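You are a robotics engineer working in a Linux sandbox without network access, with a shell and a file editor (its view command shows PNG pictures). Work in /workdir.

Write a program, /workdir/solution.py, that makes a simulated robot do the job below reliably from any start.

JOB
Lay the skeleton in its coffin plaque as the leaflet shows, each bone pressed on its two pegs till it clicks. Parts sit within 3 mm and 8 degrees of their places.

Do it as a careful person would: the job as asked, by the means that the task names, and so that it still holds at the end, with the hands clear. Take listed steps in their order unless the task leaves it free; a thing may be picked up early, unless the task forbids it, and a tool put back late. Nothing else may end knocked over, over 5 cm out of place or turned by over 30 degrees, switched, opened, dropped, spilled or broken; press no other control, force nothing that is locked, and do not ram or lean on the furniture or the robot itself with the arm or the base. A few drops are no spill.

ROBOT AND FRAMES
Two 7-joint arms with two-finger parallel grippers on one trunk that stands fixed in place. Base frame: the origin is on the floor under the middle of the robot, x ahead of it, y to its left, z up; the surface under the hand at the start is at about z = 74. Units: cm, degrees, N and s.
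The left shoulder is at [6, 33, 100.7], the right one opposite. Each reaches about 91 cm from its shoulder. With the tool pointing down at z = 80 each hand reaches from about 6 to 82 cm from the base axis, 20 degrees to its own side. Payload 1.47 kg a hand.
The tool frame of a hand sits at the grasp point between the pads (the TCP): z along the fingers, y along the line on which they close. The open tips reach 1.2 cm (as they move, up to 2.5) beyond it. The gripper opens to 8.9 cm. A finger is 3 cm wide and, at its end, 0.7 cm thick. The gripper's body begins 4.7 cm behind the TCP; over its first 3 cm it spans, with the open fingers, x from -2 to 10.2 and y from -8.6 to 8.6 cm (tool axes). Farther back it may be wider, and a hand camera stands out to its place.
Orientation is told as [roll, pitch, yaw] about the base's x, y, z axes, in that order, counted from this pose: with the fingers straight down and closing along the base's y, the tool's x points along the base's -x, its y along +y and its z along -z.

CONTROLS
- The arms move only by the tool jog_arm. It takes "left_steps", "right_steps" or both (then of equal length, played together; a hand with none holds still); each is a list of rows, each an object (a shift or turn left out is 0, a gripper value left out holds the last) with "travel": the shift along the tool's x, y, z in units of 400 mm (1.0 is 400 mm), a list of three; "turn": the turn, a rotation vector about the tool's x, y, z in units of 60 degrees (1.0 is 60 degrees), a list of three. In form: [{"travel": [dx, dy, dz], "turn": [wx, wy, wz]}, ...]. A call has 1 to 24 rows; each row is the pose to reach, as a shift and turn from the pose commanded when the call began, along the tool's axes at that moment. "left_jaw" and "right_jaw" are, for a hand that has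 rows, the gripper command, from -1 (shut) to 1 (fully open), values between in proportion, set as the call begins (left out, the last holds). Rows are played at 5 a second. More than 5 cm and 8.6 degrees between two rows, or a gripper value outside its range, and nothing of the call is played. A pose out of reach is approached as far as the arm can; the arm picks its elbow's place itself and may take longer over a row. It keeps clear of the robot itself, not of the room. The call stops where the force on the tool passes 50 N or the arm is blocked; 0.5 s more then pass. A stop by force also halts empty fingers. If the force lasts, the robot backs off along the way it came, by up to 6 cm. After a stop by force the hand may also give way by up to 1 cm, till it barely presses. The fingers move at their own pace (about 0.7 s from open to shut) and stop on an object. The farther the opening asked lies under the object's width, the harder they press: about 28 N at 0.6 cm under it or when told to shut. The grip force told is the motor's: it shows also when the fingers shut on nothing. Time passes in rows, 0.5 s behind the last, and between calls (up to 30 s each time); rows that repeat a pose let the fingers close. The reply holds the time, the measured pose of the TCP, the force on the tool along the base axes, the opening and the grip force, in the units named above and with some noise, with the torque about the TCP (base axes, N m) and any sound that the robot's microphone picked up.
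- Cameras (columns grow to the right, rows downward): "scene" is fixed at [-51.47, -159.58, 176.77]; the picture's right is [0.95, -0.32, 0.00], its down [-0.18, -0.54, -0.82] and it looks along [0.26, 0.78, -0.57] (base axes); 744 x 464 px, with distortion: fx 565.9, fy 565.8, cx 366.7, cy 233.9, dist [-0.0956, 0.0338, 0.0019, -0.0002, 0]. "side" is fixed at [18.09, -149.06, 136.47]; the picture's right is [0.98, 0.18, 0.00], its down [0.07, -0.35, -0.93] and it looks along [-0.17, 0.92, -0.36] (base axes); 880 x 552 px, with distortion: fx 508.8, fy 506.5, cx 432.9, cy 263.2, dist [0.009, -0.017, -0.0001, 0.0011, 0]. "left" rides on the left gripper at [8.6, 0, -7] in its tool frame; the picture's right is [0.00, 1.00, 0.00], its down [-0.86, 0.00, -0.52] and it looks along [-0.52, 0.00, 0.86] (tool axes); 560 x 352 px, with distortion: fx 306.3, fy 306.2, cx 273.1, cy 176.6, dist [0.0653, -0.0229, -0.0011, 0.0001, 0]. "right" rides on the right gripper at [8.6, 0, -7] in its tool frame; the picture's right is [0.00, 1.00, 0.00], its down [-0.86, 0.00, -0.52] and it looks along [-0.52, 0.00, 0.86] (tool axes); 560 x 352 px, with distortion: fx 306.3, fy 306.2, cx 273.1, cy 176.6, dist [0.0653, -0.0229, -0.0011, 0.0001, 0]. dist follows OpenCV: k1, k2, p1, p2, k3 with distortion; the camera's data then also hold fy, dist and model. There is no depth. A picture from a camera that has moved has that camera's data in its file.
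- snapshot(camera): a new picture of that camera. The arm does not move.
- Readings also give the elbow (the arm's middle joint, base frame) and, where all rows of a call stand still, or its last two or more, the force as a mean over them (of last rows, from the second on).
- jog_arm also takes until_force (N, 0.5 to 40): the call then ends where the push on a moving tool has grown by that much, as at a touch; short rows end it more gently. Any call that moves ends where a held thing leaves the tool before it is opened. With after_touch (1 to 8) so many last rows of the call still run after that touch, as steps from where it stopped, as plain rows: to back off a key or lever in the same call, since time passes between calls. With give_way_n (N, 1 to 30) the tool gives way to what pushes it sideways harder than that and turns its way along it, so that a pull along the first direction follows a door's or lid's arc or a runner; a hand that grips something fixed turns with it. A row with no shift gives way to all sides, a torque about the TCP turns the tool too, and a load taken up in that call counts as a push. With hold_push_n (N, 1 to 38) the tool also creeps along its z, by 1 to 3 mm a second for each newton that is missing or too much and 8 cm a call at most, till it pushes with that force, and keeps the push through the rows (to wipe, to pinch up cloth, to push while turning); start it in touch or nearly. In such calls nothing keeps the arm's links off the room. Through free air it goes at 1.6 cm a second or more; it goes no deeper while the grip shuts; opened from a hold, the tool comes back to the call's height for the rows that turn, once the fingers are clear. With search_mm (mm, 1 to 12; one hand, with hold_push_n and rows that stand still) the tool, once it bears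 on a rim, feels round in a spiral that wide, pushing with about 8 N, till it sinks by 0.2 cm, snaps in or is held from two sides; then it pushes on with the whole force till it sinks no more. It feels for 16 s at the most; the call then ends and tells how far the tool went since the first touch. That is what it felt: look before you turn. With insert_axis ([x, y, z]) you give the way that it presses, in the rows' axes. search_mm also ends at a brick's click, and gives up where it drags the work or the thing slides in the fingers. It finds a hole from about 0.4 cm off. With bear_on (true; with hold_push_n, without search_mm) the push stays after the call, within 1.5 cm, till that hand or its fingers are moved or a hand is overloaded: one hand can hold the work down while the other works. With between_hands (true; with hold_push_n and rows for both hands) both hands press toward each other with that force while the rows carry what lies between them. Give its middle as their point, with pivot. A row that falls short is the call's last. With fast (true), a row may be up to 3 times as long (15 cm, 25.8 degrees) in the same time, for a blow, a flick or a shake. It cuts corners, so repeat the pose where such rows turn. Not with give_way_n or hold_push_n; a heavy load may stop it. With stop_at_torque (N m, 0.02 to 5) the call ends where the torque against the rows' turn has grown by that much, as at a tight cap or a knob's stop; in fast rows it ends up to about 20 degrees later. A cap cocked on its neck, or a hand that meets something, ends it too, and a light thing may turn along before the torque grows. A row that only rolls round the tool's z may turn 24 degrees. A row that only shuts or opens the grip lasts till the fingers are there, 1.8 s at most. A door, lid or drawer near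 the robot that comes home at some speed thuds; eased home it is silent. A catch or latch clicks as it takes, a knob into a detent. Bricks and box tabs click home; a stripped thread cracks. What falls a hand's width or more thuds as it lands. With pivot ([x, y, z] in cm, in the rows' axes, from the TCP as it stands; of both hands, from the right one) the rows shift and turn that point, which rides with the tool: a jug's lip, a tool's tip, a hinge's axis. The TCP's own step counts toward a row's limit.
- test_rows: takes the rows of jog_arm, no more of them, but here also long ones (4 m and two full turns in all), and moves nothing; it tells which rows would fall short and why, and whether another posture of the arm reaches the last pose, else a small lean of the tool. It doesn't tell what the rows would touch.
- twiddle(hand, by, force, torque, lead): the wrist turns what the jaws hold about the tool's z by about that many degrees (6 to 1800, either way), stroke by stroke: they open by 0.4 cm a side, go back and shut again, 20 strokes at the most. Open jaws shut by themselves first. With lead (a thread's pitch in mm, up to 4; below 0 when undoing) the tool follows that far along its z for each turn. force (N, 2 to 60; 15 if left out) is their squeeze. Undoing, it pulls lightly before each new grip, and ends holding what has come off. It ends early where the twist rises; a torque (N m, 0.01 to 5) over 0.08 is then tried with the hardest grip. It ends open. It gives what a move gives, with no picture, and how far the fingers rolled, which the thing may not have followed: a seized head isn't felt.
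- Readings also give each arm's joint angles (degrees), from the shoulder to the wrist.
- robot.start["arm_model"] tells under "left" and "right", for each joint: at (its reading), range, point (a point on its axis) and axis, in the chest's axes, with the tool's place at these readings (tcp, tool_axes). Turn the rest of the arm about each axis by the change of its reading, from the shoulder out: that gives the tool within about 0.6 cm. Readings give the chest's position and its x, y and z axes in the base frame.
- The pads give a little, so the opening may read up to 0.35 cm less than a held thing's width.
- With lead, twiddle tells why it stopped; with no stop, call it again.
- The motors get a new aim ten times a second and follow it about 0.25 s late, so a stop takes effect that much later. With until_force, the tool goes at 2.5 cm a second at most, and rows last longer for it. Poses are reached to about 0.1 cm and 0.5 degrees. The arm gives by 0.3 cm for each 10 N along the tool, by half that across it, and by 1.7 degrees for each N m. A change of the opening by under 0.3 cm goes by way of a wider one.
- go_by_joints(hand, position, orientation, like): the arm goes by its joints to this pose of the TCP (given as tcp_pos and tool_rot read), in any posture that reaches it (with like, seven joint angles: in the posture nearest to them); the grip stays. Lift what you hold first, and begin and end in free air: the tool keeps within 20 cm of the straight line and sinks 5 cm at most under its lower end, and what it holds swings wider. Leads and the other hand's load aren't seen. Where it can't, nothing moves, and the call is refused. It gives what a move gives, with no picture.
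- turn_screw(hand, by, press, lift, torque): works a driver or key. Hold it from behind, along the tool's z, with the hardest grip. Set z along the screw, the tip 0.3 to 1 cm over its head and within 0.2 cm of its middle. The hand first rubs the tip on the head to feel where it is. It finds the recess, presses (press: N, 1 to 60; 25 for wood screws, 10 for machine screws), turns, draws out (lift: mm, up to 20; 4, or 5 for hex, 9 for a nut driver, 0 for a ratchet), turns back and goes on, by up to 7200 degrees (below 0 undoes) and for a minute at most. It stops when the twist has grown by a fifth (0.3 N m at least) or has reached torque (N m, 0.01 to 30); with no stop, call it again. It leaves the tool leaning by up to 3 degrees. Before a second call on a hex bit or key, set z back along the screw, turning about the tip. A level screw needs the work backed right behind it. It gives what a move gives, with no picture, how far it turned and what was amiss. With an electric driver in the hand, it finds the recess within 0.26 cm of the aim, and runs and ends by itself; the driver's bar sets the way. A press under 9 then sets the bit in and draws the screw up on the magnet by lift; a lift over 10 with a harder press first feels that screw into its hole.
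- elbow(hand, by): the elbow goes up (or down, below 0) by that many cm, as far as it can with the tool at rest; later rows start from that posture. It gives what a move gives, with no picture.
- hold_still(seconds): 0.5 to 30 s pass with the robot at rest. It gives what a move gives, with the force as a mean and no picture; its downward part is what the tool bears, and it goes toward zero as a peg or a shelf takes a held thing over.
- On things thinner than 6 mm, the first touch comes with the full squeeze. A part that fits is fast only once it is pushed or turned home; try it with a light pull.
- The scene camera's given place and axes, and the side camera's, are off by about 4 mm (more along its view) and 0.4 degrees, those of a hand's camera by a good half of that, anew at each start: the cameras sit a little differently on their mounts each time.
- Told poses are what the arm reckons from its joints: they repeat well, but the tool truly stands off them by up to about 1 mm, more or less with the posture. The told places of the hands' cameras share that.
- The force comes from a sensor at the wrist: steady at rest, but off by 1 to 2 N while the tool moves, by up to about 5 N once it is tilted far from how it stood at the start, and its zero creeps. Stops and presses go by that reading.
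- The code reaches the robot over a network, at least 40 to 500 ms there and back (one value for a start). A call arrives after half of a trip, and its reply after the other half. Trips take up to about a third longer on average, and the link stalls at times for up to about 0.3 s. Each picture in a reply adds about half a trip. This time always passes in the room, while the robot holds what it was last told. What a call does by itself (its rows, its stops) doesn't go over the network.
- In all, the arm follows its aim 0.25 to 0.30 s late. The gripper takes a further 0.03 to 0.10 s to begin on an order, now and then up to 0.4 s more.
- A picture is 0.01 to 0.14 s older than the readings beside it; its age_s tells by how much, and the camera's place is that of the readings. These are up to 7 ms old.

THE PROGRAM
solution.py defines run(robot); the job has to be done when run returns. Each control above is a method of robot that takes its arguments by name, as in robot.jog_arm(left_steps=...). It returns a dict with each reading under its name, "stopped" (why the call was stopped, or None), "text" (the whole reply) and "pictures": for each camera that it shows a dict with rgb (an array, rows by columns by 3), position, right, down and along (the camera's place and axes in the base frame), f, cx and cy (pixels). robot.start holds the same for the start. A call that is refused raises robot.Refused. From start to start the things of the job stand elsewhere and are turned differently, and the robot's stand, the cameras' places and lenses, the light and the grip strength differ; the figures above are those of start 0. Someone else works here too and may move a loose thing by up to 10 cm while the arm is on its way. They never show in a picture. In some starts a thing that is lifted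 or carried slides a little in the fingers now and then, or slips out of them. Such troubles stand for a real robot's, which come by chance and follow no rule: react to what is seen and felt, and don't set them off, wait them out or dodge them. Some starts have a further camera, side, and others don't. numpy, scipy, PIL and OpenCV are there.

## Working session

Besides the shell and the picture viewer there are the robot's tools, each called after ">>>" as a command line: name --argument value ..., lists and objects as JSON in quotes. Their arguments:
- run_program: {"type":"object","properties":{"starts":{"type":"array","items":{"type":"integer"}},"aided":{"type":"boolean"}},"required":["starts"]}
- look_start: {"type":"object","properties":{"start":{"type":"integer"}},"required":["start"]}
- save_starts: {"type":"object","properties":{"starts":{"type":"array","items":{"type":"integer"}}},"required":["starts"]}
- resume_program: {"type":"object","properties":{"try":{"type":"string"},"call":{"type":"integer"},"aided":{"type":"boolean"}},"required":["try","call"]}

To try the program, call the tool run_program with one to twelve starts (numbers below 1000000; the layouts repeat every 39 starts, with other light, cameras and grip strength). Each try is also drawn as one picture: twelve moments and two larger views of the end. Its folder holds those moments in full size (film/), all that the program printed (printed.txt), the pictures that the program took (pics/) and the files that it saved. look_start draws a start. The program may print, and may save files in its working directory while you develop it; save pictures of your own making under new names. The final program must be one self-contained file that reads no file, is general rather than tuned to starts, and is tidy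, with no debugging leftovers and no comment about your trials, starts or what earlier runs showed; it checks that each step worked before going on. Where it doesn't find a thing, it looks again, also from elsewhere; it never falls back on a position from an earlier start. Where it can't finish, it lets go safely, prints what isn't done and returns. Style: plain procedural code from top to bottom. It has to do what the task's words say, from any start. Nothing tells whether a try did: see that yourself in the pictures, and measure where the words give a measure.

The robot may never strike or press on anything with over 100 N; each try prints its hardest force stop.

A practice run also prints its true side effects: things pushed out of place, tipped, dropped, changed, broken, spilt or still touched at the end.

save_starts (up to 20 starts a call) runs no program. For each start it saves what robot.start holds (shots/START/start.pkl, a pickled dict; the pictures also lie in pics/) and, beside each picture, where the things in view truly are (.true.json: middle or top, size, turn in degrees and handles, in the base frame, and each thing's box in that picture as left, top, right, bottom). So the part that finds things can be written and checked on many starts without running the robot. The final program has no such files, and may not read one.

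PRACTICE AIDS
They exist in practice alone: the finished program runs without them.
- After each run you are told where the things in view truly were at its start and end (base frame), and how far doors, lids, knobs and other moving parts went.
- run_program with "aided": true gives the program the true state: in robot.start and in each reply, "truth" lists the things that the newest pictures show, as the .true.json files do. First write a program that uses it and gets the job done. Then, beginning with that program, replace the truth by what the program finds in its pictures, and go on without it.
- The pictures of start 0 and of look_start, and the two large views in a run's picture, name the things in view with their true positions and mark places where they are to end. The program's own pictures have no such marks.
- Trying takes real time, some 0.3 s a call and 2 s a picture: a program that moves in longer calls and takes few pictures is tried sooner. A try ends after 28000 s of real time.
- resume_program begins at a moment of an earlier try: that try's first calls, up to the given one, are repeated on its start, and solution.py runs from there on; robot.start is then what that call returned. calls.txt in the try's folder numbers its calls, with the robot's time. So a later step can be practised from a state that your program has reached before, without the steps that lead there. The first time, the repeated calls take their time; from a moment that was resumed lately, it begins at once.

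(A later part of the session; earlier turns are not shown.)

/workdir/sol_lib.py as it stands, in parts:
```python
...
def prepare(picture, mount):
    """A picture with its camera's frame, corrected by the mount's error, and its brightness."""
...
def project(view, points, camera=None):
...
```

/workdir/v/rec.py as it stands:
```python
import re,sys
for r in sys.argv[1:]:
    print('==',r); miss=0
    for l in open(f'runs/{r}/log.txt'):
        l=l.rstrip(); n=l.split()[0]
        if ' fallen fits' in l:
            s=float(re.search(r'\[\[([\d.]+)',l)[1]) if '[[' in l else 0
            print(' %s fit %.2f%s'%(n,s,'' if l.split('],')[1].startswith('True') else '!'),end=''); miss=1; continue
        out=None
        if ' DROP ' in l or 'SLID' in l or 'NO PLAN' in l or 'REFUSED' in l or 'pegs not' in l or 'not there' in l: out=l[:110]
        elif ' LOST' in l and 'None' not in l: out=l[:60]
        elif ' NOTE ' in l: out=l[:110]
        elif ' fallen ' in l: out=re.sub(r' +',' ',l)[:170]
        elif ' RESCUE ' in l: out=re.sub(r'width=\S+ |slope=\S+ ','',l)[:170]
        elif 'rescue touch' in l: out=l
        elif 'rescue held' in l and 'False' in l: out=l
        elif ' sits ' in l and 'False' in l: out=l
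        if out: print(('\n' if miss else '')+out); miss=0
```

```bash
cd /workdir && cat > v/crop.py <<'EOF'
import sys,pickle,glob,numpy as np,cv2
sys.path.insert(0,'/workdir')
import sol_lib as S
from sol_lib import *
def load(run,n,k=4):
    fs=[f for f in sorted(glob.glob(f'/workdir/runs/{run}/v*.pkl')) if int(f[-8:-4])<=n][-k:]
    ds=[pickle.load(open(f,'rb')) for f in fs]
    return ds,[prepare(d['picture'],d['mount']) for d in ds]
def crop(v,p,r=45,z=4):
    u=project(v,np.array(p,float)); M=np.array([[z,0,-z*(u[0]-r)],[0,z,-z*(u[1]-r)]])
    return cv2.warpAffine(v['rgb'].astype(np.uint8),M,(2*r*z,2*r*z),flags=cv2.INTER_CUBIC),M
if __name__=='__main__':
    rows=[]
    for run,n,p in (('016_start6',518,(46,10.2,75.4)),('016_start31',565,None),('016_start31',757,(88.1,12.8,75.2)),('016_start6',380,(45.9,9.8,75.8))):
        ds,vs=load(run,n)
        if p is None:
            t=[x for x in ds[0]['truth'] if 'hand' in x['name']]; print(t); p=min(t,key=lambda x:abs(x['centre'][0]-46))['centre']
        rows.append(np.hstack([crop(v,p,35,4)[0] for v in vs]))
    cv2.imwrite('/workdir/v/edge1.png',np.vstack(rows)[...,::-1])
EOF
python3 v/crop.py; python3 v/rec.py 016_start1 016_start3 016_start5 | cut -c1-400
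```

```text
[{'name': 'flat skeleton hand', 'centre': [48.8, 7.2, 74.5], 'size': [2.2, 2.8, 1.1], 'yaw': -9.0, 'tilt': 0, 'foot_top_z': [74.0, 75.1]}, {'name': 'flat skeleton hand', 'centre': [48.0, -2.0, 75.4], 'size': [2.2, 2.8, 1.1], 'yaw': -109.0, 'tilt': 90, 'foot_top_z': [74.0, 76.8]}]
== 016_start1
#74 DROP skull 1 [68.78, -0.16, 82.68, 27.16, 55.0]
 #81 fit 0.82
#81 fallen skull 2 [70.81, 1.23, 76.46] normal [-0.13, -0.27, 0.95] votes [1.21,0] true [[[70.70,1.20,76.40],18]]
#81 RESCUE hand=right pose=[70.86, 0.36, 78.05, 93.02, 22.0] play=0.45 overlap=0.67 way=[right,1,1] lean=10 tilt=3.43 cost=6.45
 #104 fit 0.86
#104 fallen skull 4 [45.86, -6.0, 74.58] normal [0.0, 0.01, 1.0] votes [2.45,0] true [[[45.80,-5.90,74.50],0]]
#141 DROP pelvis 2 [65.32, 1.03, 82.54, -25.16, 55.0]
 #152 fit 0.82!
#152 fallen pelvis 4 [67.11, -2.78, 75.25] normal [0.19, -0.08, 0.98] votes [1.35,0] true [[[67.20,-2.70,75.30],16]]
 #160 fit 0.88! #168 fit 0.38! #176 fit 0.40 #180 fit 0.63 #190 fit 0.40! #200 fit 0.34! #204 fit 0.63 #214 fit 0.43 #221 fit 0.68!
#221 NO PLAN pelvis 0 0
#268 REFUSED go_by_joints it found no way there; nothing moved
#289 REFUSED go_by_joints it found no way there; nothing moved
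#310 REFUSED go_by_joints it found no way there; nothing moved
#331 REFUSED go_by_joints it found no way there; nothing moved
#350 NOTE jog_arm [stopped in row 4 (right hand): the held thing left the tool; the commanded pose is now the 
#350 LOST stopped in row 4 (right hand): the held thing left
 #365 fit 0.84
#365 fallen pelvis 4 [52.76, -2.08, 75.2] normal [0.03, -0.23, 0.97] votes [2.13,0] true [[[52.70,-2.00,75.10],13]]
#365 RESCUE hand=right pose=[52.93, -3.55, 77.02, 96.38, 22.0] play=0.45 overlap=0.77 way=[right,1,1] lean=10 tilt=1.32 cost=-3.32
 #380 fit 0.87
#380 fallen pelvis 4 [47.17, -3.81, 74.52] normal [0.09, 0.04, 0.99] votes [-1.12,0] true [[[47.20,-3.70,74.50],180]]
 #388 fit 0.90
#388 fallen pelvis 4 [47.2, -3.78, 74.57] normal [-0.01, 0.01, 1.0] votes [-1.07,0] true [[[47.20,-3.70,74.50],180]]
#388 RESCUE hand=right pose=[47.17, -3.79, 76.73, 31.6, -26.0] play=0.45 overlap=0.72 way=[right,0,1] lean=60 tilt=93.96 cost=75.89
#393 rescue held 6.36 False
 #403 fit 0.85
#403 fallen pelvis 4 [41.52, -8.44, 74.56] normal [0.05, 0.02, 1.0] votes [-1.11,0] true [[[41.50,-8.40,74.50],180]]
 #411 fit 0.89
#411 fallen pelvis 4 [41.53, -8.42, 74.57] normal [-0.01, -0.0, 1.0] votes [-1.38,0] true [[[41.50,-8.40,74.50],180]]
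#411 RESCUE hand=left pose=[41.96, -8.38, 76.86, 5.92, -26.0] play=0.45 overlap=0.53 way=[left,0,1] lean=60 tilt=93.49 cost=78.26
 #436 fit 0.82
#436 fallen pelvis 4 [46.06, -6.13, 75.42] normal [-0.98, -0.18, -0.04] votes [0,0.35] true [[[46.00,-6.10,75.40],90]]
#436 RESCUE hand=left pose=[47.54, -5.86, 76.85, 10.23, -26.0] play=0.45 overlap=0.63 way=[left,0,1] lean=50 tilt=11.59 cost=9.54
 #461 fit 0.88
#461 fallen pelvis 4 [46.26, -6.03, 74.58] normal [0.03, 0.0, 1.0] votes [2.38,0] true [[[46.30,-6.00,74.50],0]]
 #506 fit 0.90
#506 fallen thigh 4 [57.22, 1.6, 75.82] normal [-0.0, 0.05, 1.0] votes [2.18,0] true [[[57.20,1.60,75.70],0]]
#506 RESCUE hand=right pose=[57.22, 2.29, 77.97, 90.47, 10.0] play=0.45 overlap=0.67 way=[right,1,-1] lean=10 tilt=2.83 cost=-5.51
 #527 fit 0.88
#527 fallen thigh 4 [46.13, -5.98, 74.56] normal [0.0, 0.01, 1.0] votes [2.01,0] true [[[46.10,-5.90,74.50],0]]
#613 NOTE jog_arm [stopped in row 3 (right hand): the held thing left the tool; the commanded pose is now the 
 #628 fit 0.74
#628 fallen shin 4 [53.8, 9.8, 76.18] normal [0.3, -0.95, -0.05] votes [0.04,0] true [[[53.80,9.80,76.10],90],[[56.30,4.50,75.80],0]]
#628 RESCUE hand=left pose=[53.82, 9.75, 78.08, -72.34, -26.0] play=0.45 overlap=0.92 way=[left,1,1] lean=60 tilt=6.82 cost=25.40
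 #649 fit 0.72
#649 fallen shin 4 [39.02, -0.33, 74.98] normal [-0.98, -0.19, -0.0] votes [0,0.44] true [[[39.00,-0.40,74.90],90]]
#649 RESCUE hand=left pose=[40.15, -0.12, 76.81, 10.94, -14.0] play=0.45 overlap=0.68 way=[left,1,-1] lean=60 tilt=15.97 cost=7.70
 #670 fit 0.90
#670 fallen shin 4 [41.94, 0.01, 74.58] normal [-0.01, -0.01, 1.0] votes [2.44,0] true [[[41.90,0.00,74.50],0]]
#700 DROP foot 7 [47.24, 7.94, 82.79, 1.89, -25.0]
 #711 fit 0.85
#711 fallen foot 4 [41.93, 4.76, 74.57] normal [0.03, 0.01, 1.0] votes [-1.11,0] true [[[41.90,4.70,74.50],180]]
 #719 fit 0.78
#719 fallen foot 4 [41.93, 4.74, 74.61] normal [0.01, 0.02, 1.0] votes [-1.19,0] true [[[41.90,4.70,74.50],180]]
#719 RESCUE hand=left pose=[42.0, 4.19, 77.04, -82.25, -26.0] play=0.45 overlap=0.55 way=[left,0,-1] lean=60 tilt=92.72 cost=74.59
 #740 fit 0.57
#740 fallen foot 4 [42.0, 0.02, 75.41] normal [-0.96, -0.26, -0.01] votes [-0.10,0.09] true [[[42.00,0.00,75.40],90]]
#740 RESCUE hand=left pose=[43.58, 0.45, 77.03, 15.31, -26.0] play=0.45 overlap=0.66 way=[left,0,-1] lean=60 tilt=3.39 cost=5.99
 #761 fit 0.77
#761 fallen foot 4 [41.93, 0.03, 74.62] normal [0.02, -0.0, 1.0] votes [1.22,0] true [[[41.90,0.00,74.50],0]]
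#884 DROP forearm 12 [57.25, 18.89, 82.78, 39.61, 55.0]
 #899 fit 0.34 #907 fit 0.42! #915 fit 0.33! #923 fit 0.37 #931 fit 0.36! #942 fit 0.41! #950 fit 0.72!
#950 fallen forearm 4 [66.39, 1.79, 76.33] normal [-0.01, 0.0, 1.0] votes [1.60,0] true [[[66.30,1.70,75.80],0]]
 #958 fit 0.52! #966 fit 0.30 #977 fit 0.85
#977 fallen forearm 4 [68.21, 27.99, 74.58] normal [-0.0, 0.0, 1.0] votes [2.41,0] true [[[68.20,28.00,74.50],0]]
 #985 fit 0.87
#985 fallen forearm 4 [68.2, 28.01, 74.57] normal [0.01, -0.02, 1.0] votes [2.38,0] true [[[68.20,28.00,74.50],0]]
== 016_start3
#172 DROP thigh 4 [59.08, 8.22, 82.99, -2.35, -25.0]
 #183 fit 0.44 #191 fit 0.49! #199 fit 0.82
#199 fallen thigh 4 [48.36, 7.66, 74.94] normal [-0.31, 0.95, 0.0] votes [-0.08,-0.12] true [[[48.30,7.70,74.90],90]]
#199 RESCUE hand=right pose=[48.19, 8.18, 76.67, 108.13, -14.0] play=0.45 overlap=0.83 way=[right,1,-1] lean=60 tilt=15.94 cost=17.15
 #222 fit 0.89
#222 fallen thigh 4 [37.69, -3.91, 74.51] normal [-0.01, -0.0, 1.0] votes [-1.11,0] true [[[37.60,-3.90,74.50],180]]
#222 RESCUE hand=right pose=[37.69, -3.91, 76.78, -9.6, -26.0] play=0.45 overlap=0.72 way=[right,1,1] lean=60 tilt=93.60 cost=75.35
 #244 fit 0.91
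#244 fallen thigh 4 [38.33, -3.6, 74.53] normal [0.04, 0.01, 1.0] votes [-0.93,0] true [[[38.30,-3.60,74.50],180]]
#244 RESCUE hand=right pose=[38.33, -3.6, 76.78, 0.1, -26.0] play=0.45 overlap=0.71 way=[right,1,-1] lean=60 tilt=96.15 cost=77.80
 #265 fit 0.95
#265 fallen thigh 4 [35.13, -3.73, 74.49] normal [0.02, 0.01, 1.0] votes [2.26,0] true [[[35.10,-3.80,74.50],0]]
#337 DROP foot 7 [43.98, 1.96, 81.78, 4.46, 10.0]
 #348 fit 0.43! #358 fit 0.40 #366 fit 0.72
#366 fallen foot 4 [35.56, 5.6, 74.79] normal [-0.27, -0.96, 0.0] votes [-0.06,0.00] true [[[35.50,5.60,74.80],90]]
 #374 fit 0.75
#374 fallen foot 4 [35.53, 5.63, 74.89] normal [-0.27, -0.96, 0.0] votes [0,0.12] true [[[35.50,5.60,74.80],90]]
#374 RESCUE hand=right pose=[35.69, 6.21, 76.67, 74.35, 0.0] play=0.45 overlap=0.83 way=[right,1,1] lean=60 tilt=30.00 cost=21.82
 #398 fit 0.85
#398 fallen foot 4 [37.64, -3.79, 74.53] normal [0.05, 0.01, 1.0] votes [2.09,0] true [[[37.60,-3.80,74.50],0]]
#431 DROP foot 8 [40.19, -0.96, 81.8, -54.77, 10.0]
 #442 fit 0.74
#442 fallen foot 4 [37.71, 4.12, 74.57] normal [-0.01, -0.01, 1.0] votes [-1.12,0] true [[[37.60,4.20,74.50],180]]
 #450 fit 0.88
#450 fallen foot 4 [37.72, 4.14, 74.55] normal [-0.01, -0.02, 1.0] votes [-1.29,0] true [[[37.60,4.20,74.50],180]]
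#450 RESCUE hand=left pose=[37.44, 3.65, 77.0, -119.73, -26.0] play=0.45 overlap=0.56 way=[left,0,1] lean=60 tilt=95.15 cost=73.83
 #471 fit 0.67
#471 fallen foot 4 [37.81, -1.73, 74.84] normal [1.0, 0.1, -0.01] votes [0.12,-0.08] true [[[37.70,-1.70,74.80],90]]
#471 RESCUE hand=left pose=[38.4, -1.68, 76.61, 5.36, 0.0] play=0.45 overlap=0.83 way=[left,1,1] lean=60 tilt=30.60 cost=22.52
 #492 fit 0.84
#492 fallen foot 4 [37.48, -4.03, 74.61] normal [0.01, 0.04, 1.0] votes [2.05,0] true [[[37.40,-3.90,74.50],0]]
#561 DROP forearm 11 [48.82, 12.22, 82.84, -8.44, 55.0]
 #574 fit 0.33 #582 fit 0.43! #593 fit 0.25 #601 fit 0.75
#601 fallen forearm 4 [58.2, 7.8, 75.06] normal [-0.12, 0.66, 0.74] votes [1.74,0] true [[[58.20,7.80,75.00],43]]
 #609 fit 0.78
#609 fallen forearm 4 [58.2, 7.79, 75.05] normal [-0.11, 0.65, 0.75] votes [1.58,0] true [[[58.20,7.80,75.00],43]]
#609 RESCUE hand=left pose=[57.93, 9.28, 76.82, -79.43, 10.0] play=0.45 overlap=0.70 way=[left,1,1] lean=-24 tilt=7.64 cost=-0.93
 #630 fit 0.85
#630 fallen forearm 4 [37.99, -4.07, 74.54] normal [0.02, 0.01, 1.0] votes [2.38,0] true [[[38.00,-4.00,74.50],0]]
== 016_start5
#59 DROP ribcage 0 [65.89, -4.36, 82.67, 23.04, 55.0]
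 #66 fit 0.92
#66 fallen ribcage 2 [69.1, -3.11, 76.51] normal [0.1, 0.17, 0.98] votes [1.22,0] true [[[69.00,-3.20,76.50],13]]
#66 RESCUE hand=left pose=[69.15, -3.31, 78.15, -76.95, 10.0] play=0.45 overlap=0.82 way=[left,1,-1] lean=10 tilt=8.45 cost=3.59
 #87 fit 0.80
#87 fallen ribcage 4 [46.03, 8.02, 74.6] normal [0.0, -0.01, 1.0] votes [2.31,0] true [[[46.00,8.00,74.50],0]]
#160 DROP thigh 3 [59.28, 3.5, 81.99, -0.44, 22.0]
 #171 fit 0.84
#171 fallen thigh 4 [60.05, 4.09, 75.49] normal [-0.01, 0.3, 0.95] votes [1.92,0] true [[[60.10,4.10,75.30],19]]
#171 RESCUE hand=right pose=[60.14, 4.68, 77.75, 80.96, 0.0] play=0.45 overlap=0.70 way=[right,0,-1] lean=10 tilt=6.91 cost=-0.04
 #194 fit 0.87
#194 fallen thigh 4 [45.94, 8.12, 74.63] normal [0.02, 0.03, 1.0] votes [2.16,0] true [[[45.90,8.10,74.50],0]]
#265 DROP shin 6 [53.46, -8.62, 82.81, -27.81, 55.0]
 #276 fit 0.73
#276 fallen shin 4 [55.15, -14.01, 74.69] normal [0.02, 0.04, 1.0] votes [-1.07,0] true [[[55.20,-14.10,74.50],180]]
 #284 fit 0.80
#284 fallen shin 4 [55.16, -14.02, 74.67] normal [0.01, 0.0, 1.0] votes [-1.36,0] true [[[55.20,-14.10,74.50],180]]
#284 RESCUE hand=right pose=[55.18, -13.97, 77.02, 65.97, -26.0] play=0.45 overlap=0.73 way=[right,1,-1] lean=60 tilt=94.37 cost=75.46
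 #307 fit 0.84
#307 fallen shin 4 [44.48, 8.29, 74.58] normal [-0.0, -0.0, 1.0] votes [2.35,0] true [[[44.40,8.30,74.50],0]]
#339 DROP foot 7 [50.79, -15.23, 81.82, 30.05, 10.0]
 #350 fit 0.64
#350 fallen foot 4 [45.13, -17.23, 74.7] normal [0.01, 0.01, 1.0] votes [-0.38,0] true [[[45.20,-17.30,74.50],180]]
 #358 fit 0.79
#358 fallen foot 4 [45.09, -17.27, 74.7] normal [0.02, 0.02, 1.0] votes [-0.88,0] true [[[45.20,-17.30,74.50],180]]
#358 RESCUE hand=right pose=[45.64, -17.22, 77.12, 5.19, -26.0] play=0.45 overlap=0.56 way=[right,0,1] lean=60 tilt=95.35 cost=74.91
 #381 fit 0.79
#381 fallen foot 4 [53.51, 12.51, 74.65] normal [-0.08, 0.07, 0.99] votes [1.51,0] true [[[53.40,12.50,74.50],0]]
 #389 fit 0.89
#389 fallen foot 4 [53.43, 12.57, 74.58] normal [0.02, -0.02, 1.0] votes [2.13,0] true [[[53.40,12.50,74.50],0]]
#407 NO PLAN foot 0 0
#425 NO PLAN foot 1 0
#446 NO PLAN foot 2 0
 #452 fit 0.66
#452 fallen foot 2 [59.9, 0.46, 75.9] normal [-0.58, -0.81, -0.13] votes [0,0] true []
 #460 fit 0.43 #470 fit 0.38 #478 fit 0.52! #482 fit 0.63! #492 fit 0.38 #502 fit 0.34 #506 fit 0.60 #516 fit 0.63
#516 fallen foot 4 [45.5, 6.08, 75.03] normal [0.98, -0.19, -0.11] votes [-0.02,0] true [[[45.50,6.20,74.80],90]]
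 #524 fit 0.72
#524 fallen foot 4 [45.59, 6.26, 74.88] normal [0.98, -0.17, 0.01] votes [0.04,0] true [[[45.50,6.20,74.80],90]]
#524 RESCUE hand=left pose=[46.18, 6.16, 76.65, -10.16, 0.0] play=0.45 overlap=0.84 way=[left,1,-1] lean=60 tilt=29.45 cost=21.55
 #545 fit 0.82
#545 fallen foot 4 [45.79, 8.08, 74.58] normal [-0.02, -0.03, 1.0] votes [1.99,0] true [[[45.70,8.00,74.50],0]]
```

View /workdir/v/edge1.png

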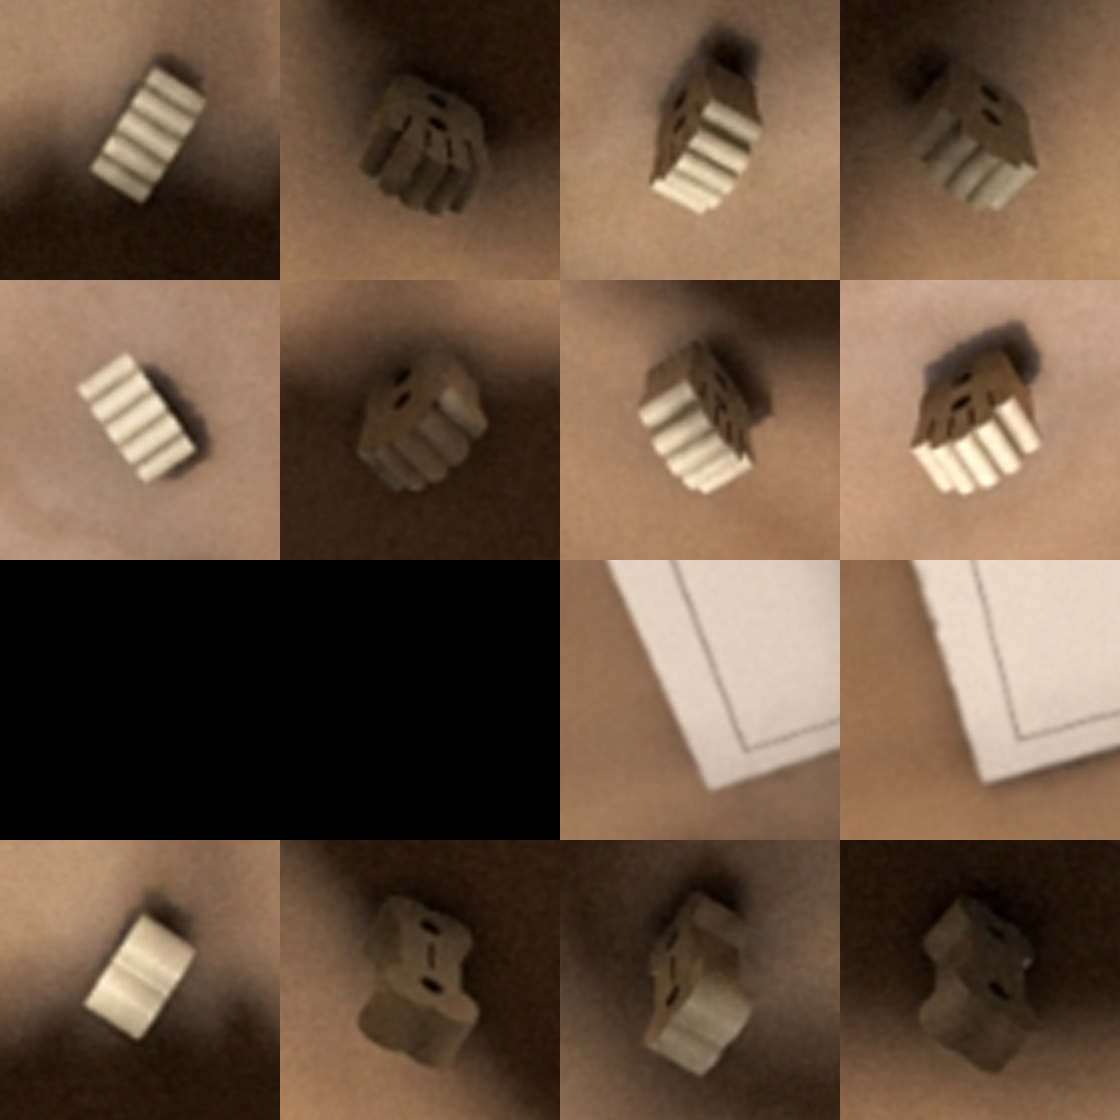

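```bash
cd /workdir && awk '{n=substr($1,2)+0; if(n>=141&&n<=160||n>=221&&n<=352) print}' runs/016_start1/log.txt | cut -c1-260 | head -60; awk '{n=$1+0; if(n>=244&&n<=270) print}' runs/016_start1/trace.txt | cut -c1-230; echo; awk '{n=substr($1,2)+0; if(n>=320&&n<=392) print}' runs/016_start5/log.txt | cut -c1-260; grep " bones " runs/016_start5/log.txt
```

```text
#141 DROP pelvis 2 [65.32, 1.03, 82.54, -25.16, 55.0]
#141 LOST None
#144 plaque [64.2, 6.86] -87.00 was [63.95, 6.89] -86.46
#144   by pegs [63.96, 6.86] -86.33
#152 fallen fits [[0.82,[67.22, -2.72, 75.35],False],[0.59,[67.04, -2.81, 74.93],False],[0.39,[60.67, -1.12, 74.55],True]]
#152 fallen pelvis 4 [67.11, -2.78, 75.25] normal [0.19, -0.08, 0.98] votes [1.35,0] true [[[67.20,-2.70,75.30],16]]
#160 fallen fits [[0.88,[67.2, -2.74, 75.41],False],[0.43,[73.24, -0.35, 75.44],True],[0.41,[72.8, 0.4, 76.39],True]]
#221 fallen fits [[0.68,[84.3, 13.38, 74.39],False],[0.63,[85.71, 13.43, 74.29],False],[0.54,[85.12, 8.69, 75.98],True]]
#221 NO PLAN pelvis 0 0
#239 PLAN pelvis hand=right turn=250 lean=52 slot=None cost=84.19 [67.24, -2.61] t 579.70
#241 close look pelvis 0.69 [67.08, -2.65] 119.68 was [67.24, -2.61] print 0.88
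#243 touch True 73.91
#247 gripped pelvis like 0.17 moved [0.33, -0.06] 7.56 w 2.75 true [[-0.08,0.29,1.07,-8,16]]
#249 travel short right 0 [44.8, -6.07, 81.66, 3.55, 51.65] True [44.83, -6.1, 81.71, 3.56, 51.7] None [-59.10,-53.60,112.50,130.50,163.70,-0.60,-91.80]
#256 PLAN pelvis hand=right turn=0 lean=10 slot=[pelvis,[0,1.29]] cost=2.38 flip=0 [46.0, -6.0] t 633.40
#258 close look pelvis 0.93 [46.83, -6.03] 4.70 was [46.0, -6.0] print 0.94
#260 touch True 73.94
#264 gripped pelvis like 0.79 moved [0.0, -0.08] -0.10 w 5.39 true [[-0.06,0.21,0.17,0,1]]
#266 travel short right 0 [61.57, 6.71, 81.42, 3.73, 10.05] True [56.28, 2.43, 81.29, 35.48, 9.9] None [-137.50,-78.50,124.20,23.70,-123.70,-78.10,167.40]
#267 travel short right 1 [61.57, 6.71, 81.42, 3.73, 10.05] True [56.31, 2.52, 81.3, 34.98, 10.1] None [-136.60,-78.00,123.50,25.50,-123.20,-77.60,167.00]
#268 REFUSED go_by_joints it found no way there; nothing moved
#269 travel short right 2 [61.57, 6.71, 81.42, 3.73, 10.05] True [50.74, -1.88, 90.68, 2.06, 8.0] None [-111.70,-77.90,81.10,68.80,-97.90,-94.60,175.60]
#269 LOST None
#277 PLAN pelvis hand=right turn=0 lean=10 slot=[pelvis,[0,1.29]] cost=2.38 flip=0 [46.0, -6.0] t 668.80
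#279 close look pelvis 0.87 [46.19, -6.02] -88.31 was [46.0, -6.0] print 0.80
#281 touch True 73.94
#285 gripped pelvis like 0.95 moved [0.01, -0.07] -0.08 w 5.39 true [[0.08,0.09,0.17,0,0]]
#287 travel short right 0 [61.54, 6.71, 81.37, 3.72, 10.08] True [52.81, -0.85, 81.36, 2.4, 10.1] None [-111.70,-86.30,84.80,70.20,-90.90,-86.10,175.50]
#288 travel short right 1 [61.54, 6.71, 81.37, 3.72, 10.08] True [52.88, -0.77, 81.35, 2.8, 10.1] None [-112.00,-86.30,84.80,69.70,-90.90,-86.10,175.30]
#289 REFUSED go_by_joints it found no way there; nothing moved
#290 travel short right 2 [61.54, 6.71, 81.37, 3.72, 10.08] True [50.62, -1.77, 90.61, 2.04, 7.6] None [-111.70,-77.70,81.50,69.10,-97.70,-94.60,175.40]
#290 LOST None
#298 PLAN pelvis hand=right turn=0 lean=10 slot=[pelvis,[0,1.29]] cost=2.38 flip=0 [46.0, -6.0] t 699.80
#300 close look pelvis 0.87 [46.14, -5.97] -88.01 was [46.0, -6.0] print 0.81
#302 touch True 73.92
#306 gripped pelvis like 0.95 moved [0.0, -0.06] -0.69 w 5.39 true [[0.11,0.10,0.17,0,0]]
#308 travel short right 0 [61.45, 6.66, 81.32, 4.26, 10.51] True [52.85, -0.71, 81.39, 2.48, 10.3] None [-111.70,-85.70,85.60,69.80,-91.90,-85.30,175.70]
#309 travel short right 1 [61.45, 6.66, 81.32, 4.26, 10.51] True [52.88, -0.61, 81.38, 3.08, 10.4] None [-111.80,-85.60,85.70,69.50,-91.80,-85.30,175.40]
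#310 REFUSED go_by_joints it found no way there; nothing moved
#311 travel short right 2 [61.45, 6.66, 81.32, 4.26, 10.51] True [50.77, -1.81, 90.47, 2.17, 7.7] None [-111.90,-78.00,81.30,69.30,-97.10,-94.70,175.10]
#311 LOST None
#319 PLAN pelvis hand=right turn=0 lean=10 slot=[pelvis,[0,1.29]] cost=2.38 flip=0 [46.0, -6.0] t 730.60
#321 close look pelvis 0.87 [46.13, -6.03] -88.11 was [46.0, -6.0] print 0.79
#323 touch True 73.93
#327 gripped pelvis like 0.95 moved [0.01, -0.06] -0.72 w 5.39 true [[0.14,0.08,0.17,0,0]]
#329 travel short right 0 [61.57, 6.67, 81.37, 4.32, 10.05] True [52.96, -0.68, 81.29, 2.92, 10.1] None [-112.20,-86.80,84.10,69.30,-90.00,-86.60,175.40]
#330 travel short right 1 [61.57, 6.67, 81.37, 4.32, 10.05] True [52.91, -0.51, 81.35, 3.42, 10.1] None [-112.40,-88.10,82.20,69.00,-88.00,-87.90,175.30]
#331 REFUSED go_by_joints it found no way there; nothing moved
#332 travel short right 2 [61.57, 6.67, 81.37, 4.32, 10.05] True [50.66, -1.76, 90.67, 2.31, 7.8] None [-111.60,-77.70,81.40,69.10,-97.80,-94.50,175.20]
#332 LOST None
#340 PLAN pelvis hand=right turn=0 lean=10 slot=[pelvis,[0,1.29]] cost=2.38 flip=0 [46.0, -6.0] t 761.10
#342 close look pelvis 0.87 [46.2, -5.99] -87.67 was [46.0, -6.0] print 0.80
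#344 touch True 73.93
#348 gripped pelvis like 0.95 moved [0.0, -0.09] -0.34 w 5.39 true [[0.09,0.10,0.17,0,0]]
#350 NOTE jog_arm [stopped in row 4 (right hand): the held thing left the tool; the commanded pose is now the measured one]
#350 travel short right 0 [61.61, 6.69, 81.38, 4.0, 10.11] True [53.06, -0.75, 81.41, 3.0, 10.0] stopped in row 4 (right hand): the held thing left the tool; the commanded pose is now the measured one [-112.60,-86.50,84.40,68.60,-90.50,-86.50,175.60]
#350 LOST stopped in row 4 (right hand): the held thing left the tool; the commanded pose is now the measured one
#352 travel short right 0 [60.08, 4.2, 97.86, 34.52, 25.0] True [59.06, 3.43, 95.61, 30.42, 23.0] None [-134.60,-71.90,86.20,25.10,-90.20,-85.40,169.00]
244 jog_arm t=610.6 r [67.35, -3.86, 76.88] [0.3, 52.1, -80.1] w=3.87 F=[-0.5, -0.1, 0.2] q=[-139, -74, 122, 70, 107, 96, -126]  
245 jog_arm t=611.8 r [67.34, -3.85, 76.86] [-0.2, 51.7, -80.4] w=2.75 F=[-0.2, -0.1, 0.1] q=[-139, -74, 122, 70, 106, 96, -126]  
246 jog_arm t=613.0 r [67.33, -3.85, 76.86] [-0.2, 51.7, -80.4] w=2.75 F=[-0.5, 0.0, 0.1] q=[-139, -74, 122, 70, 106, 96, -126]  
248 jog_arm t=614.6 r [67.23, -3.91, 81.64] [0.2, 52.0, -80.2] w=2.75 F=[-0.3, 0.2, 0.1] q=[-137, -70, 120, 72, 104, 98, -124]  
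249 jog_arm t=618.3 r [44.83, -6.1, 81.71] [-0.2, 51.7, -176.6] w=2.75 F=[-0.1, 0.3, -0.1] q=[-59, -54, 112, 130, 164, -1, -92]  
250 jog_arm t=621.7 r [40.05, -10.04, 99.96] [0.0, 4.7, -180.0] w=2.75 F=[0.0, 0.0, -0.2] q=[-42, -41, 62, 126, 36, 74, 5]  
251 go_by_joints t=622.7 r [40.06, -10.04, 100.0] [0.0, 4.9, -179.8] w=2.75 F=[-0.1, 0.2, 0.0] q=[-30, -30, 55, 128, 24, 68, 14]  
252 jog_arm t=625.2 r [44.78, -6.04, 81.63] [0.2, 51.6, -176.5] w=2.75 F=[-0.1, 0.4, 0.0] q=[-67, -42, 124, 153, 34, -25, 35]  
253 jog_arm t=627.6 r [44.84, -6.05, 78.37] [0.2, 51.6, -176.5] w=2.75 F=[0.0, 0.3, -0.1] q=[-73, -46, 131, 151, 32, -30, 40]  
254 jog_arm t=631.1 r [44.82, -6.08, 76.62] [-0.5, 51.8, -176.6] w=2.75 F=[-0.1, 0.4, 0.4] q=[-78, -48, 136, 150, 32, -33, 41] stopped in row 15 (right hand): the force on the tool changed by as much as was asked; the commanded po
255 jog_arm t=632.3 r [44.82, -6.08, 76.62] [-0.5, 51.8, -176.6] w=4.29 F=[0.0, 0.4, 0.2] q=[-78, -48, 136, 150, 32, -33, 41]  
256 jog_arm t=633.4 r [44.75, -6.08, 81.63] [0.2, 51.6, -176.4] w=4.29 F=[-0.3, 0.3, 0.3] q=[-67, -41, 125, 153, 35, -26, 34]  
257 jog_arm t=637.4 r [46.25, -9.26, 81.57] [0.0, 9.8, -86.3] w=6.56 F=[-0.1, 0.1, 0.2] q=[-133, -39, 146, 97, -142, -54, 82]  
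259 jog_arm t=639.9 r [46.79, -5.31, 77.88] [0.0, 9.8, -85.2] w=6.56 F=[-0.3, 0.0, 0.0] q=[-132, -46, 149, 90, -140, -52, 84]  
260 jog_arm t=643.2 r [46.71, -5.36, 76.13] [0.0, 9.8, -85.2] w=6.56 F=[0.1, 0.5, 0.8] q=[-133, -48, 149, 91, -138, -50, 83] stopped in row 14 (right hand): the force on the tool changed by as much as was asked; the commanded pose
261 jog_arm t=644.0 r [46.86, -5.35, 76.65] [0.3, 10.3, -85.2] w=6.56 F=[0.0, 0.2, 0.3] q=[-133, -47, 149, 91, -138, -51, 82]  
262 jog_arm t=645.8 r [46.84, -5.32, 76.66] [0.1, 10.5, -85.6] w=5.39 F=[-0.4, -0.1, 2.8] q=[-133, -47, 149, 91, -137, -51, 82]  
263 jog_arm t=647.0 r [46.86, -5.3, 76.66] [-0.1, 10.1, -85.7] w=5.39 F=[-0.9, 0.1, 3.0] q=[-132, -47, 149, 91, -137, -51, 83]  
265 jog_arm t=648.3 r [46.79, -5.4, 81.37] [-0.1, 10.3, -85.2] w=5.39 F=[-0.2, 0.3, 0.2] q=[-130, -43, 146, 90, -140, -56, 85]  
266 jog_arm t=650.9 r [56.28, 2.43, 81.29] [0.1, 9.9, -144.5] w=5.39 F=[-0.1, 0.1, 0.0] q=[-138, -78, 124, 24, -124, -78, 167]  
267 jog_arm t=651.9 r [56.31, 2.52, 81.3] [0.1, 10.1, -145.0] w=5.39 F=[0.0, 0.0, 0.0] q=[-137, -78, 124, 26, -123, -78, 167]  
268 jog_arm t=654.4 r [39.98, -10.09, 99.99] [-0.3, 4.7, -179.9] w=5.39 F=[-0.3, 0.0, -0.1] q=[-88, -44, 87, 98, -135, -82, 173]  
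269 jog_arm t=656.2 r [50.74, -1.88, 90.68] [0.3, 8.0, -177.9] w=5.39 F=[-0.1, 0.0, -0.1] q=[-112, -78, 81, 69, -98, -95, 176]  
270 jog_arm t=657.4 r [50.75, -1.9, 90.7] [-0.4, 7.7, -178.0] w=5.39 F=[-0.3, 0.1, 0.2] q=[-112, -77, 83, 69, -99, -94, 176]  

#321 probe [0,0] [-0.04, -0.02] 0.23 False 
#322 pressed [-0.05, 0.03, -0.06, -0.26, -0.22] [0.10,0.40,0.50] snap 1.84 aim [-0.04, -0.01]
#325 sits shin True 0.87 0.00 [-0.05, -0.01]
#325 PLAN foot hand=right turn=0 lean=10 slot=[foot,[1.90,-11.50]] cost=5.89 flip=0 [54.81, -34.6] t 740.20
#329 close look foot 0.90 [54.93, -34.61] 2.74 was [54.81, -34.6] print 0.95
#331 touch True 74.08
#335 gripped foot like 0.59 moved [0.0, -0.1] -1.31 w 2.00 true [[0.03,0.21,0.12,-1,1]]
#339 DROP foot 7 [50.79, -15.23, 81.82, 30.05, 10.0]
#339 LOST None
#342 plaque [65.35, -4.05] -91.40 was [65.34, -4.03] -90.84
#342   by pegs [65.19, -4.02] -90.94
#350 fallen fits [[0.64,[45.13, -17.23, 74.7],True],[0.34,[52.15, -7.28, 75.48],True],[0.31,[50.58, -7.37, 75.97],True]]
#350 fallen foot 4 [45.13, -17.23, 74.7] normal [0.01, 0.01, 1.0] votes [-0.38,0] true [[[45.20,-17.30,74.50],180]]
#358 fallen fits [[0.79,[45.09, -17.27, 74.7],True],[0.47,[45.23, -17.18, 75.07],True],[0.33,[41.43, -21.48, 75.39],False]]
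#358 fallen foot 4 [45.09, -17.27, 74.7] normal [0.02, 0.02, 1.0] votes [-0.88,0] true [[[45.20,-17.30,74.50],180]]
#358 RESCUE hand=right pose=[45.64, -17.22, 77.12, 5.19, -26.0] width=2.02 play=0.45 overlap=0.56 way=[right,0,1] slope=0.02 lean=60 tilt=95.35 cost=74.91
#363 rescue held 2.00 True
#381 fallen fits [[0.79,[53.51, 12.51, 74.65],True],[0.68,[45.54, 5.99, 74.84],True],[0.42,[45.72, 6.6, 75.56],True]]
#381 fallen foot 4 [53.51, 12.51, 74.65] normal [-0.08, 0.07, 0.99] votes [1.51,0] true [[[53.40,12.50,74.50],0]]
#389 fallen fits [[0.89,[53.43, 12.57, 74.58],True],[0.55,[45.64, 6.24, 74.85],True],[0.44,[45.85, 6.26, 76.28],True]]
#389 fallen foot 4 [53.43, 12.57, 74.58] normal [0.02, -0.02, 1.0] votes [2.13,0] true [[[53.40,12.50,74.50],0]]
#389 PLAN foot hand=left turn=0 lean=10 slot=[foot,[-1.90,-11.50]] cost=1.45 flip=0 [53.45, 12.56] t 918.70
#391 close look foot 0.91 [53.41, 12.57] -55.96 was [53.45, 12.56] print 0.95
#47 bones [[thigh,0.96],[upper arm,0.92],[foot,0.97],[shin,0.95],[ribcage,0.92],[forearm,0.90],[skull,0.94],[pelvis,0.95],[hand,0.95],[forearm,0.96],[hand,0.96],[upper arm,0.92],[thigh,0.96],[shin,0.96],[foot,0.88]]
```

```bash
cd /workdir && python3 v/rec.py 016_start0 016_start2 016_start4 016_start7 016_start8 | grep -v "^ #" | cut -c1-150; awk '{n=$1+0; if(n>=388&&n<=395) print}' runs/016_start1/trace.txt | cut -c1-230
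```

```text
== 016_start0
#111 DROP pelvis 2 [65.31, 9.74, 81.46, 0.68, 10.0]
#122 fallen pelvis 4 [64.67, 9.68, 75.82] normal [0.04, -0.0, 1.0] votes [2.26,0] true [[[64.70,9.70,75.70],0]]
#122 RESCUE hand=left pose=[64.88, 9.68, 77.76, 1.54, 10.0] play=0.45 overlap=0.85 way=[left,0,1] lean=10 tilt=2.08 cost=-5.52
#143 fallen pelvis 4 [56.07, -1.97, 74.61] normal [0.0, 0.0, 1.0] votes [2.27,0] true [[[56.10,-2.00,74.50],0]]
#239 DROP shin 6 [55.63, 2.42, 81.8, 3.73, 10.0]
#250 fallen shin 4 [54.12, 1.49, 74.54] normal [0.03, -0.01, 1.0] votes [-1.12,0] true [[[54.20,1.40,74.50],180]]
#250 RESCUE hand=right pose=[54.17, 1.58, 77.03, 61.54, -26.0] play=0.45 overlap=0.68 way=[right,0,1] lean=60 tilt=94.07 cost=76.56
#271 fallen shin 4 [53.91, -5.93, 76.16] normal [0.9, -0.44, -0.0] votes [0.46,-0.07] true [[[54.00,-6.00,76.10],90]]
#271 RESCUE hand=right pose=[55.79, -6.84, 77.08, -25.79, -26.0] play=0.45 overlap=0.62 way=[right,0,-1] lean=60 tilt=4.07 cost=4.67
#292 fallen shin 4 [53.99, -6.01, 74.55] normal [0.01, 0.04, 1.0] votes [2.44,0] true [[[54.00,-6.10,74.50],0]]
#363 DROP upper arm 9 [66.81, 17.62, 81.78, 2.15, 10.0]
#374 fallen upper arm 4 [67.22, 20.89, 74.58] normal [-0.01, -0.0, 1.0] votes [-1.03,0] true [[[67.30,21.00,74.50],180]]
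#374 RESCUE hand=left pose=[67.22, 20.82, 76.97, -90.76, -26.0] play=0.45 overlap=0.72 way=[left,1,1] lean=60 tilt=94.08 cost=75.56
#397 fallen upper arm 4 [52.39, -7.2, 74.55] normal [0.01, 0.01, 1.0] votes [2.09,0] true [[[52.40,-7.30,74.50],0]]
#431 DROP upper arm 10 [66.57, 13.74, 81.75, 2.83, 10.0]
#442 fallen upper arm 4 [67.02, 13.69, 75.78] normal [0.01, 0.0, 1.0] votes [1.60,0] true [[[67.10,13.70,75.70],0]]
#442 RESCUE hand=left pose=[67.01, 13.81, 78.22, 93.6, 22.0] play=0.45 overlap=0.69 way=[left,1,-1] lean=25 tilt=2.83 cost=0.19
#466 fallen upper arm 4 [51.94, -2.01, 74.58] normal [0.05, -0.01, 1.0] votes [1.87,0] true [[[52.00,-2.00,74.50],0]]
== 016_start2
#76 DROP skull 1 [64.47, -4.87, 82.61, -29.31, 55.0]
#87 fallen skull 4 [69.8, -12.99, 74.54] normal [-0.03, 0.04, 1.0] votes [-0.76,0] true [[[69.70,-12.90,74.50],180]]
#95 fallen skull 4 [69.75, -13.0, 74.46] normal [0.02, 0.02, 1.0] votes [-1.02,0] true [[[69.70,-12.90,74.50],180]]
#95 RESCUE hand=right pose=[69.74, -12.96, 76.86, 94.32, -26.0] play=0.45 overlap=0.61 way=[right,1,1] lean=60 tilt=94.76 cost=76.33
#119 fallen skull 4 [45.95, 11.0, 75.98] normal [0.99, -0.13, 0.01] votes [0.29,0] true [[[46.00,11.00,75.90],90]]
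#119 RESCUE hand=left pose=[47.08, 10.85, 76.75, -7.94, -14.0] play=0.45 overlap=0.69 way=[left,1,1] lean=60 tilt=15.51 cost=28.12
#140 fallen skull 4 [46.23, 10.06, 74.58] normal [-0.01, -0.01, 1.0] votes [2.36,0] true [[[46.30,10.10,74.50],0]]
#173 DROP pelvis 2 [59.64, -10.17, 81.43, 37.37, 10.0]
#184 fallen pelvis 4 [60.54, -11.42, 74.51] normal [0.01, 0.01, 1.0] votes [2.38,0] true [[[60.50,-11.40,74.50],0]]
#424 DROP forearm 12 [62.45, 11.07, 81.82, -41.11, 10.0]
#435 fallen forearm 4 [62.99, 10.47, 74.62] normal [0.03, 0.01, 1.0] votes [2.39,0] true [[[63.10,10.50,74.50],0]]
#506 DROP hand 14 [51.61, -5.54, 81.77, 4.28, 10.0]
#517 fallen hand 4 [47.95, -7.33, 75.71] normal [0.02, 0.02, 1.0] votes [-1.01,0] true [[[47.90,-7.30,75.70],180]]
#525 fallen hand 4 [47.95, -7.34, 75.73] normal [0.03, 0.02, 1.0] votes [-1.17,0] true [[[47.90,-7.30,75.70],180]]
#525 RESCUE hand=right pose=[47.89, -7.26, 78.18, 127.61, -26.0] play=0.45 overlap=0.67 way=[right,1,-1] lean=60 tilt=93.70 cost=76.66
#549 fallen hand 4 [43.64, 10.67, 74.57] normal [0.04, 0.0, 1.0] votes [2.04,0] true [[[43.70,10.70,74.50],0]]
#571 sits forearm False 0.43 0.00 [-0.02, 0.06]
== 016_start4
#78 DROP skull 1 [64.3, 0.26, 81.77, -9.69, 10.0]
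#89 fallen skull 4 [64.23, -0.57, 76.79] normal [-0.05, -0.47, 0.88] votes [1.90,0] true [[[64.20,-0.50,76.70],29]]
#89 RESCUE hand=left pose=[64.09, -1.16, 78.66, -102.72, 0.0] play=0.45 overlap=0.81 way=[left,1,-1] lean=25 tilt=2.69 cost=0.76
#112 fallen skull 4 [46.09, -8.0, 74.55] normal [-0.01, 0.01, 1.0] votes [2.38,0] true [[[46.10,-8.00,74.50],0]]
#200 DROP shin 5 [53.0, 10.15, 82.89, -7.94, -25.0]
#211 fallen shin 4 [47.94, 12.25, 74.57] normal [0.0, -0.02, 1.0] votes [1.40,0] true [[[47.90,12.30,74.50],0]]
#219 fallen shin 4 [47.87, 12.32, 74.42] normal [-0.01, -0.01, 1.0] votes [2.17,0] true [[[47.90,12.30,74.50],0]]
#265 DROP shin 6 [45.76, -6.33, 82.84, -21.15, 55.0]
#276 fallen shin 4 [48.59, -7.49, 74.54] normal [0.02, 0.04, 1.0] votes [2.49,0] true [[[48.60,-7.50,74.50],0]]
#343 DROP foot 8 [42.59, 1.43, 81.75, 4.78, 10.0]
#354 fallen foot 4 [34.34, -0.22, 74.58] normal [-0.04, 0.04, 1.0] votes [-0.94,0] true [[[34.30,-0.20,74.50],180]]
#362 fallen foot 4 [34.29, -0.18, 74.55] normal [0.01, 0.02, 1.0] votes [-0.64,0] true [[[34.30,-0.20,74.50],180]]
#362 RESCUE hand=right pose=[34.77, 0.1, 76.99, 30.01, -26.0] play=0.45 overlap=0.55 way=[right,0,1] lean=60 tilt=95.00 cost=74.65
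#386 fallen foot 4 [46.87, -5.76, 74.83] normal [-0.91, 0.41, -0.08] votes [-0.06,-0.07] true [[[46.90,-5.70,74.80],90]]
#386 RESCUE hand=right pose=[47.42, -6.0, 76.56, -23.64, 0.0] play=0.45 overlap=0.91 way=[right,1,1] lean=60 tilt=25.58 cost=19.13
#407 fallen foot 4 [45.5, -8.12, 74.61] normal [0.03, 0.02, 1.0] votes [2.25,0] true [[[45.50,-8.10,74.50],0]]
== 016_start7
#141 DROP pelvis 2 [59.51, -2.93, 81.39, -12.33, 10.0]
#152 fallen pelvis 4 [58.03, -2.33, 76.51] normal [0.03, 0.27, 0.96] votes [2.25,0] true [[[58.30,-2.40,76.40],15]]
#152 RESCUE hand=right pose=[58.11, -1.69, 78.73, 83.02, 10.0] play=0.45 overlap=0.81 way=[right,1,1] lean=25 tilt=0.71 cost=-4.09
#173 fallen pelvis 4 [45.88, -14.07, 74.53] normal [0.02, 0.04, 1.0] votes [2.24,0] true [[[46.20,-14.10,74.50],0]]
#283 DROP shin 6 [51.89, 1.88, 81.92, -0.87, 10.0]
#294 fallen shin 4 [52.27, 1.99, 75.88] normal [0.01, 0.01, 1.0] votes [2.33,0] true [[[52.20,2.00,75.70],0]]
#294 RESCUE hand=right pose=[52.25, 2.66, 77.84, 91.09, 10.0] play=0.45 overlap=0.66 way=[right,1,-1] lean=10 tilt=0.41 cost=-2.60
#317 fallen shin 4 [41.86, -7.92, 74.57] normal [-0.01, 0.02, 1.0] votes [2.39,0] true [[[42.10,-7.90,74.50],0]]
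#368 DROP foot 8 [43.91, -12.37, 81.86, -62.27, 10.0]
#381 fallen foot 4 [44.43, -4.75, 74.55] normal [0.02, 0.05, 1.0] votes [-1.15,0] true [[[44.80,-4.80,74.50],180]]
#389 fallen foot 4 [44.52, -4.79, 74.52] normal [-0.06, 0.02, 1.0] votes [-1.06,0] true [[[44.80,-4.80,74.50],180]]
#389 RESCUE hand=right pose=[45.06, -4.82, 76.91, -2.92, -26.0] play=0.45 overlap=0.56 way=[right,1,1] lean=60 tilt=90.50 cost=73.87
#410 fallen foot 4 [41.27, -8.57, 74.85] normal [-0.94, 0.33, 0.01] votes [-0.10,0.04] true [[[41.50,-8.50,74.80],90]]
#410 RESCUE hand=right pose=[41.84, -8.77, 76.62, -19.57, 0.0] play=0.45 overlap=0.84 way=[right,1,1] lean=60 tilt=30.80 cost=21.97
#431 fallen foot 4 [41.35, -8.2, 74.73] normal [0.01, -0.0, 1.0] votes [2.08,0] true [[[41.50,-8.10,74.50],0]]
#484 DROP upper arm 10 [56.27, -3.66, 82.81, -7.53, -25.0]
#495 fallen upper arm 4 [53.6, -6.35, 75.99] normal [0.0, 0.02, 1.0] votes [-1.06,0] true [[[53.90,-6.50,75.70],180]]
#495 RESCUE hand=right pose=[53.51, -5.84, 78.36, 100.56, -26.0] play=0.45 overlap=0.54 way=[right,1,-1] lean=60 tilt=95.05 cost=75.04
#517 fallen upper arm 4 [40.56, 0.18, 74.65] normal [-0.01, 0.03, 1.0] votes [2.14,0] true [[[40.80,0.20,74.50],0]]
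== 016_start8
#74 DROP ribcage 0 [64.0, 4.21, 82.55, 28.6, 55.0]
#85 fallen ribcage 4 [65.49, 4.61, 76.41] normal [-0.02, 0.19, 0.98] votes [2.18,0] true [[[65.50,4.50,76.40],12]]
#85 RESCUE hand=left pose=[65.16, 5.11, 78.33, -56.87, 0.0] play=0.45 overlap=0.59 way=[left,1,-1] lean=-10 tilt=0.17 cost=0.24
#106 fallen ribcage 4 [43.89, -3.94, 74.61] normal [0.0, -0.01, 1.0] votes [2.29,0] true [[[43.90,-4.00,74.50],0]]
#172 close look: not there pelvis [71.26, -8.54, 75.15] []
#186 DROP pelvis 2 [64.47, -0.68, 81.37, -14.71, 10.0]
#197 fallen pelvis 4 [64.17, -4.32, 74.47] normal [0.01, 0.03, 1.0] votes [2.34,0] true [[[64.20,-4.20,74.50],0]]
#247 DROP thigh 4 [56.57, -4.32, 81.91, 11.97, 22.0]
#258 fallen thigh 4 [58.43, -6.85, 75.23] normal [0.18, 0.38, 0.91] votes [-1.02,0] true [[[58.40,-6.90,75.20],152]]
#258 RESCUE hand=left pose=[58.48, -6.33, 77.26, -95.42, -14.0] play=0.45 overlap=0.44 way=[left,1,1] lean=50 tilt=92.49 cost=89.92
#279 fallen thigh 4 [42.64, -0.16, 74.62] normal [0.0, 0.0, 1.0] votes [2.15,0] true [[[42.60,-0.20,74.50],0]]
#453 DROP forearm 12 [62.08, -0.38, 81.85, -5.72, 10.0]
#464 fallen forearm 4 [62.1, -0.47, 75.82] normal [0.0, 0.01, 1.0] votes [2.41,0] true [[[62.10,-0.50,75.70],0]]
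#464 RESCUE hand=left pose=[62.03, -1.13, 78.31, -95.96, 10.0] play=0.45 overlap=0.61 way=[left,1,1] lean=10 tilt=0.80 cost=-5.99
#485 fallen forearm 4 [44.03, -0.0, 74.63] normal [0.01, -0.01, 1.0] votes [2.37,0] true [[[44.00,-0.10,74.50],0]]
#545 sits forearm False 0.55 0.04 [0.05, 0.07]
389 jog_arm t=901.4 r [47.2, -3.72, 82.75] [0.0, -25.6, -148.6] w=6.27 F=[-0.2, -0.3, 0.3] q=[20, 38, 20, 88, -9, 82, 10]  
390 jog_arm t=903.6 r [47.17, -3.87, 79.19] [-0.2, -26.4, -148.6] w=6.27 F=[-0.2, -0.1, 0.4] q=[20, 42, 19, 88, -10, 79, 10]  
391 jog_arm t=907.6 r [47.21, -3.74, 76.76] [0.0, -25.8, -148.2] w=6.27 F=[0.0, -0.1, 0.2] q=[20, 44, 18, 89, -11, 76, 10]  
392 jog_arm t=909.6 r [47.26, -3.77, 76.86] [0.1, -25.6, -148.3] w=0.0 F=[0.6, -0.8, 2.8] q=[20, 43, 18, 89, -11, 75, 10]  
393 jog_arm t=910.9 r [47.15, -3.75, 76.75] [0.2, -26.0, -148.3] w=6.36 F=[-0.3, 0.0, 0.1] q=[21, 44, 18, 89, -11, 76, 10]  
394 jog_arm t=911.9 r [47.09, -3.82, 82.73] [-0.1, -25.6, -148.2] w=6.36 F=[-0.3, -0.1, -0.1] q=[20, 38, 20, 88, -9, 82, 10]  
395 jog_arm t=913.1 r [47.14, -3.79, 82.75] [-0.1, -25.7, -148.2] w=6.36 F=[-0.1, -0.3, 0.0] q=[20, 38, 19, 88, -9, 82, 10]  
```

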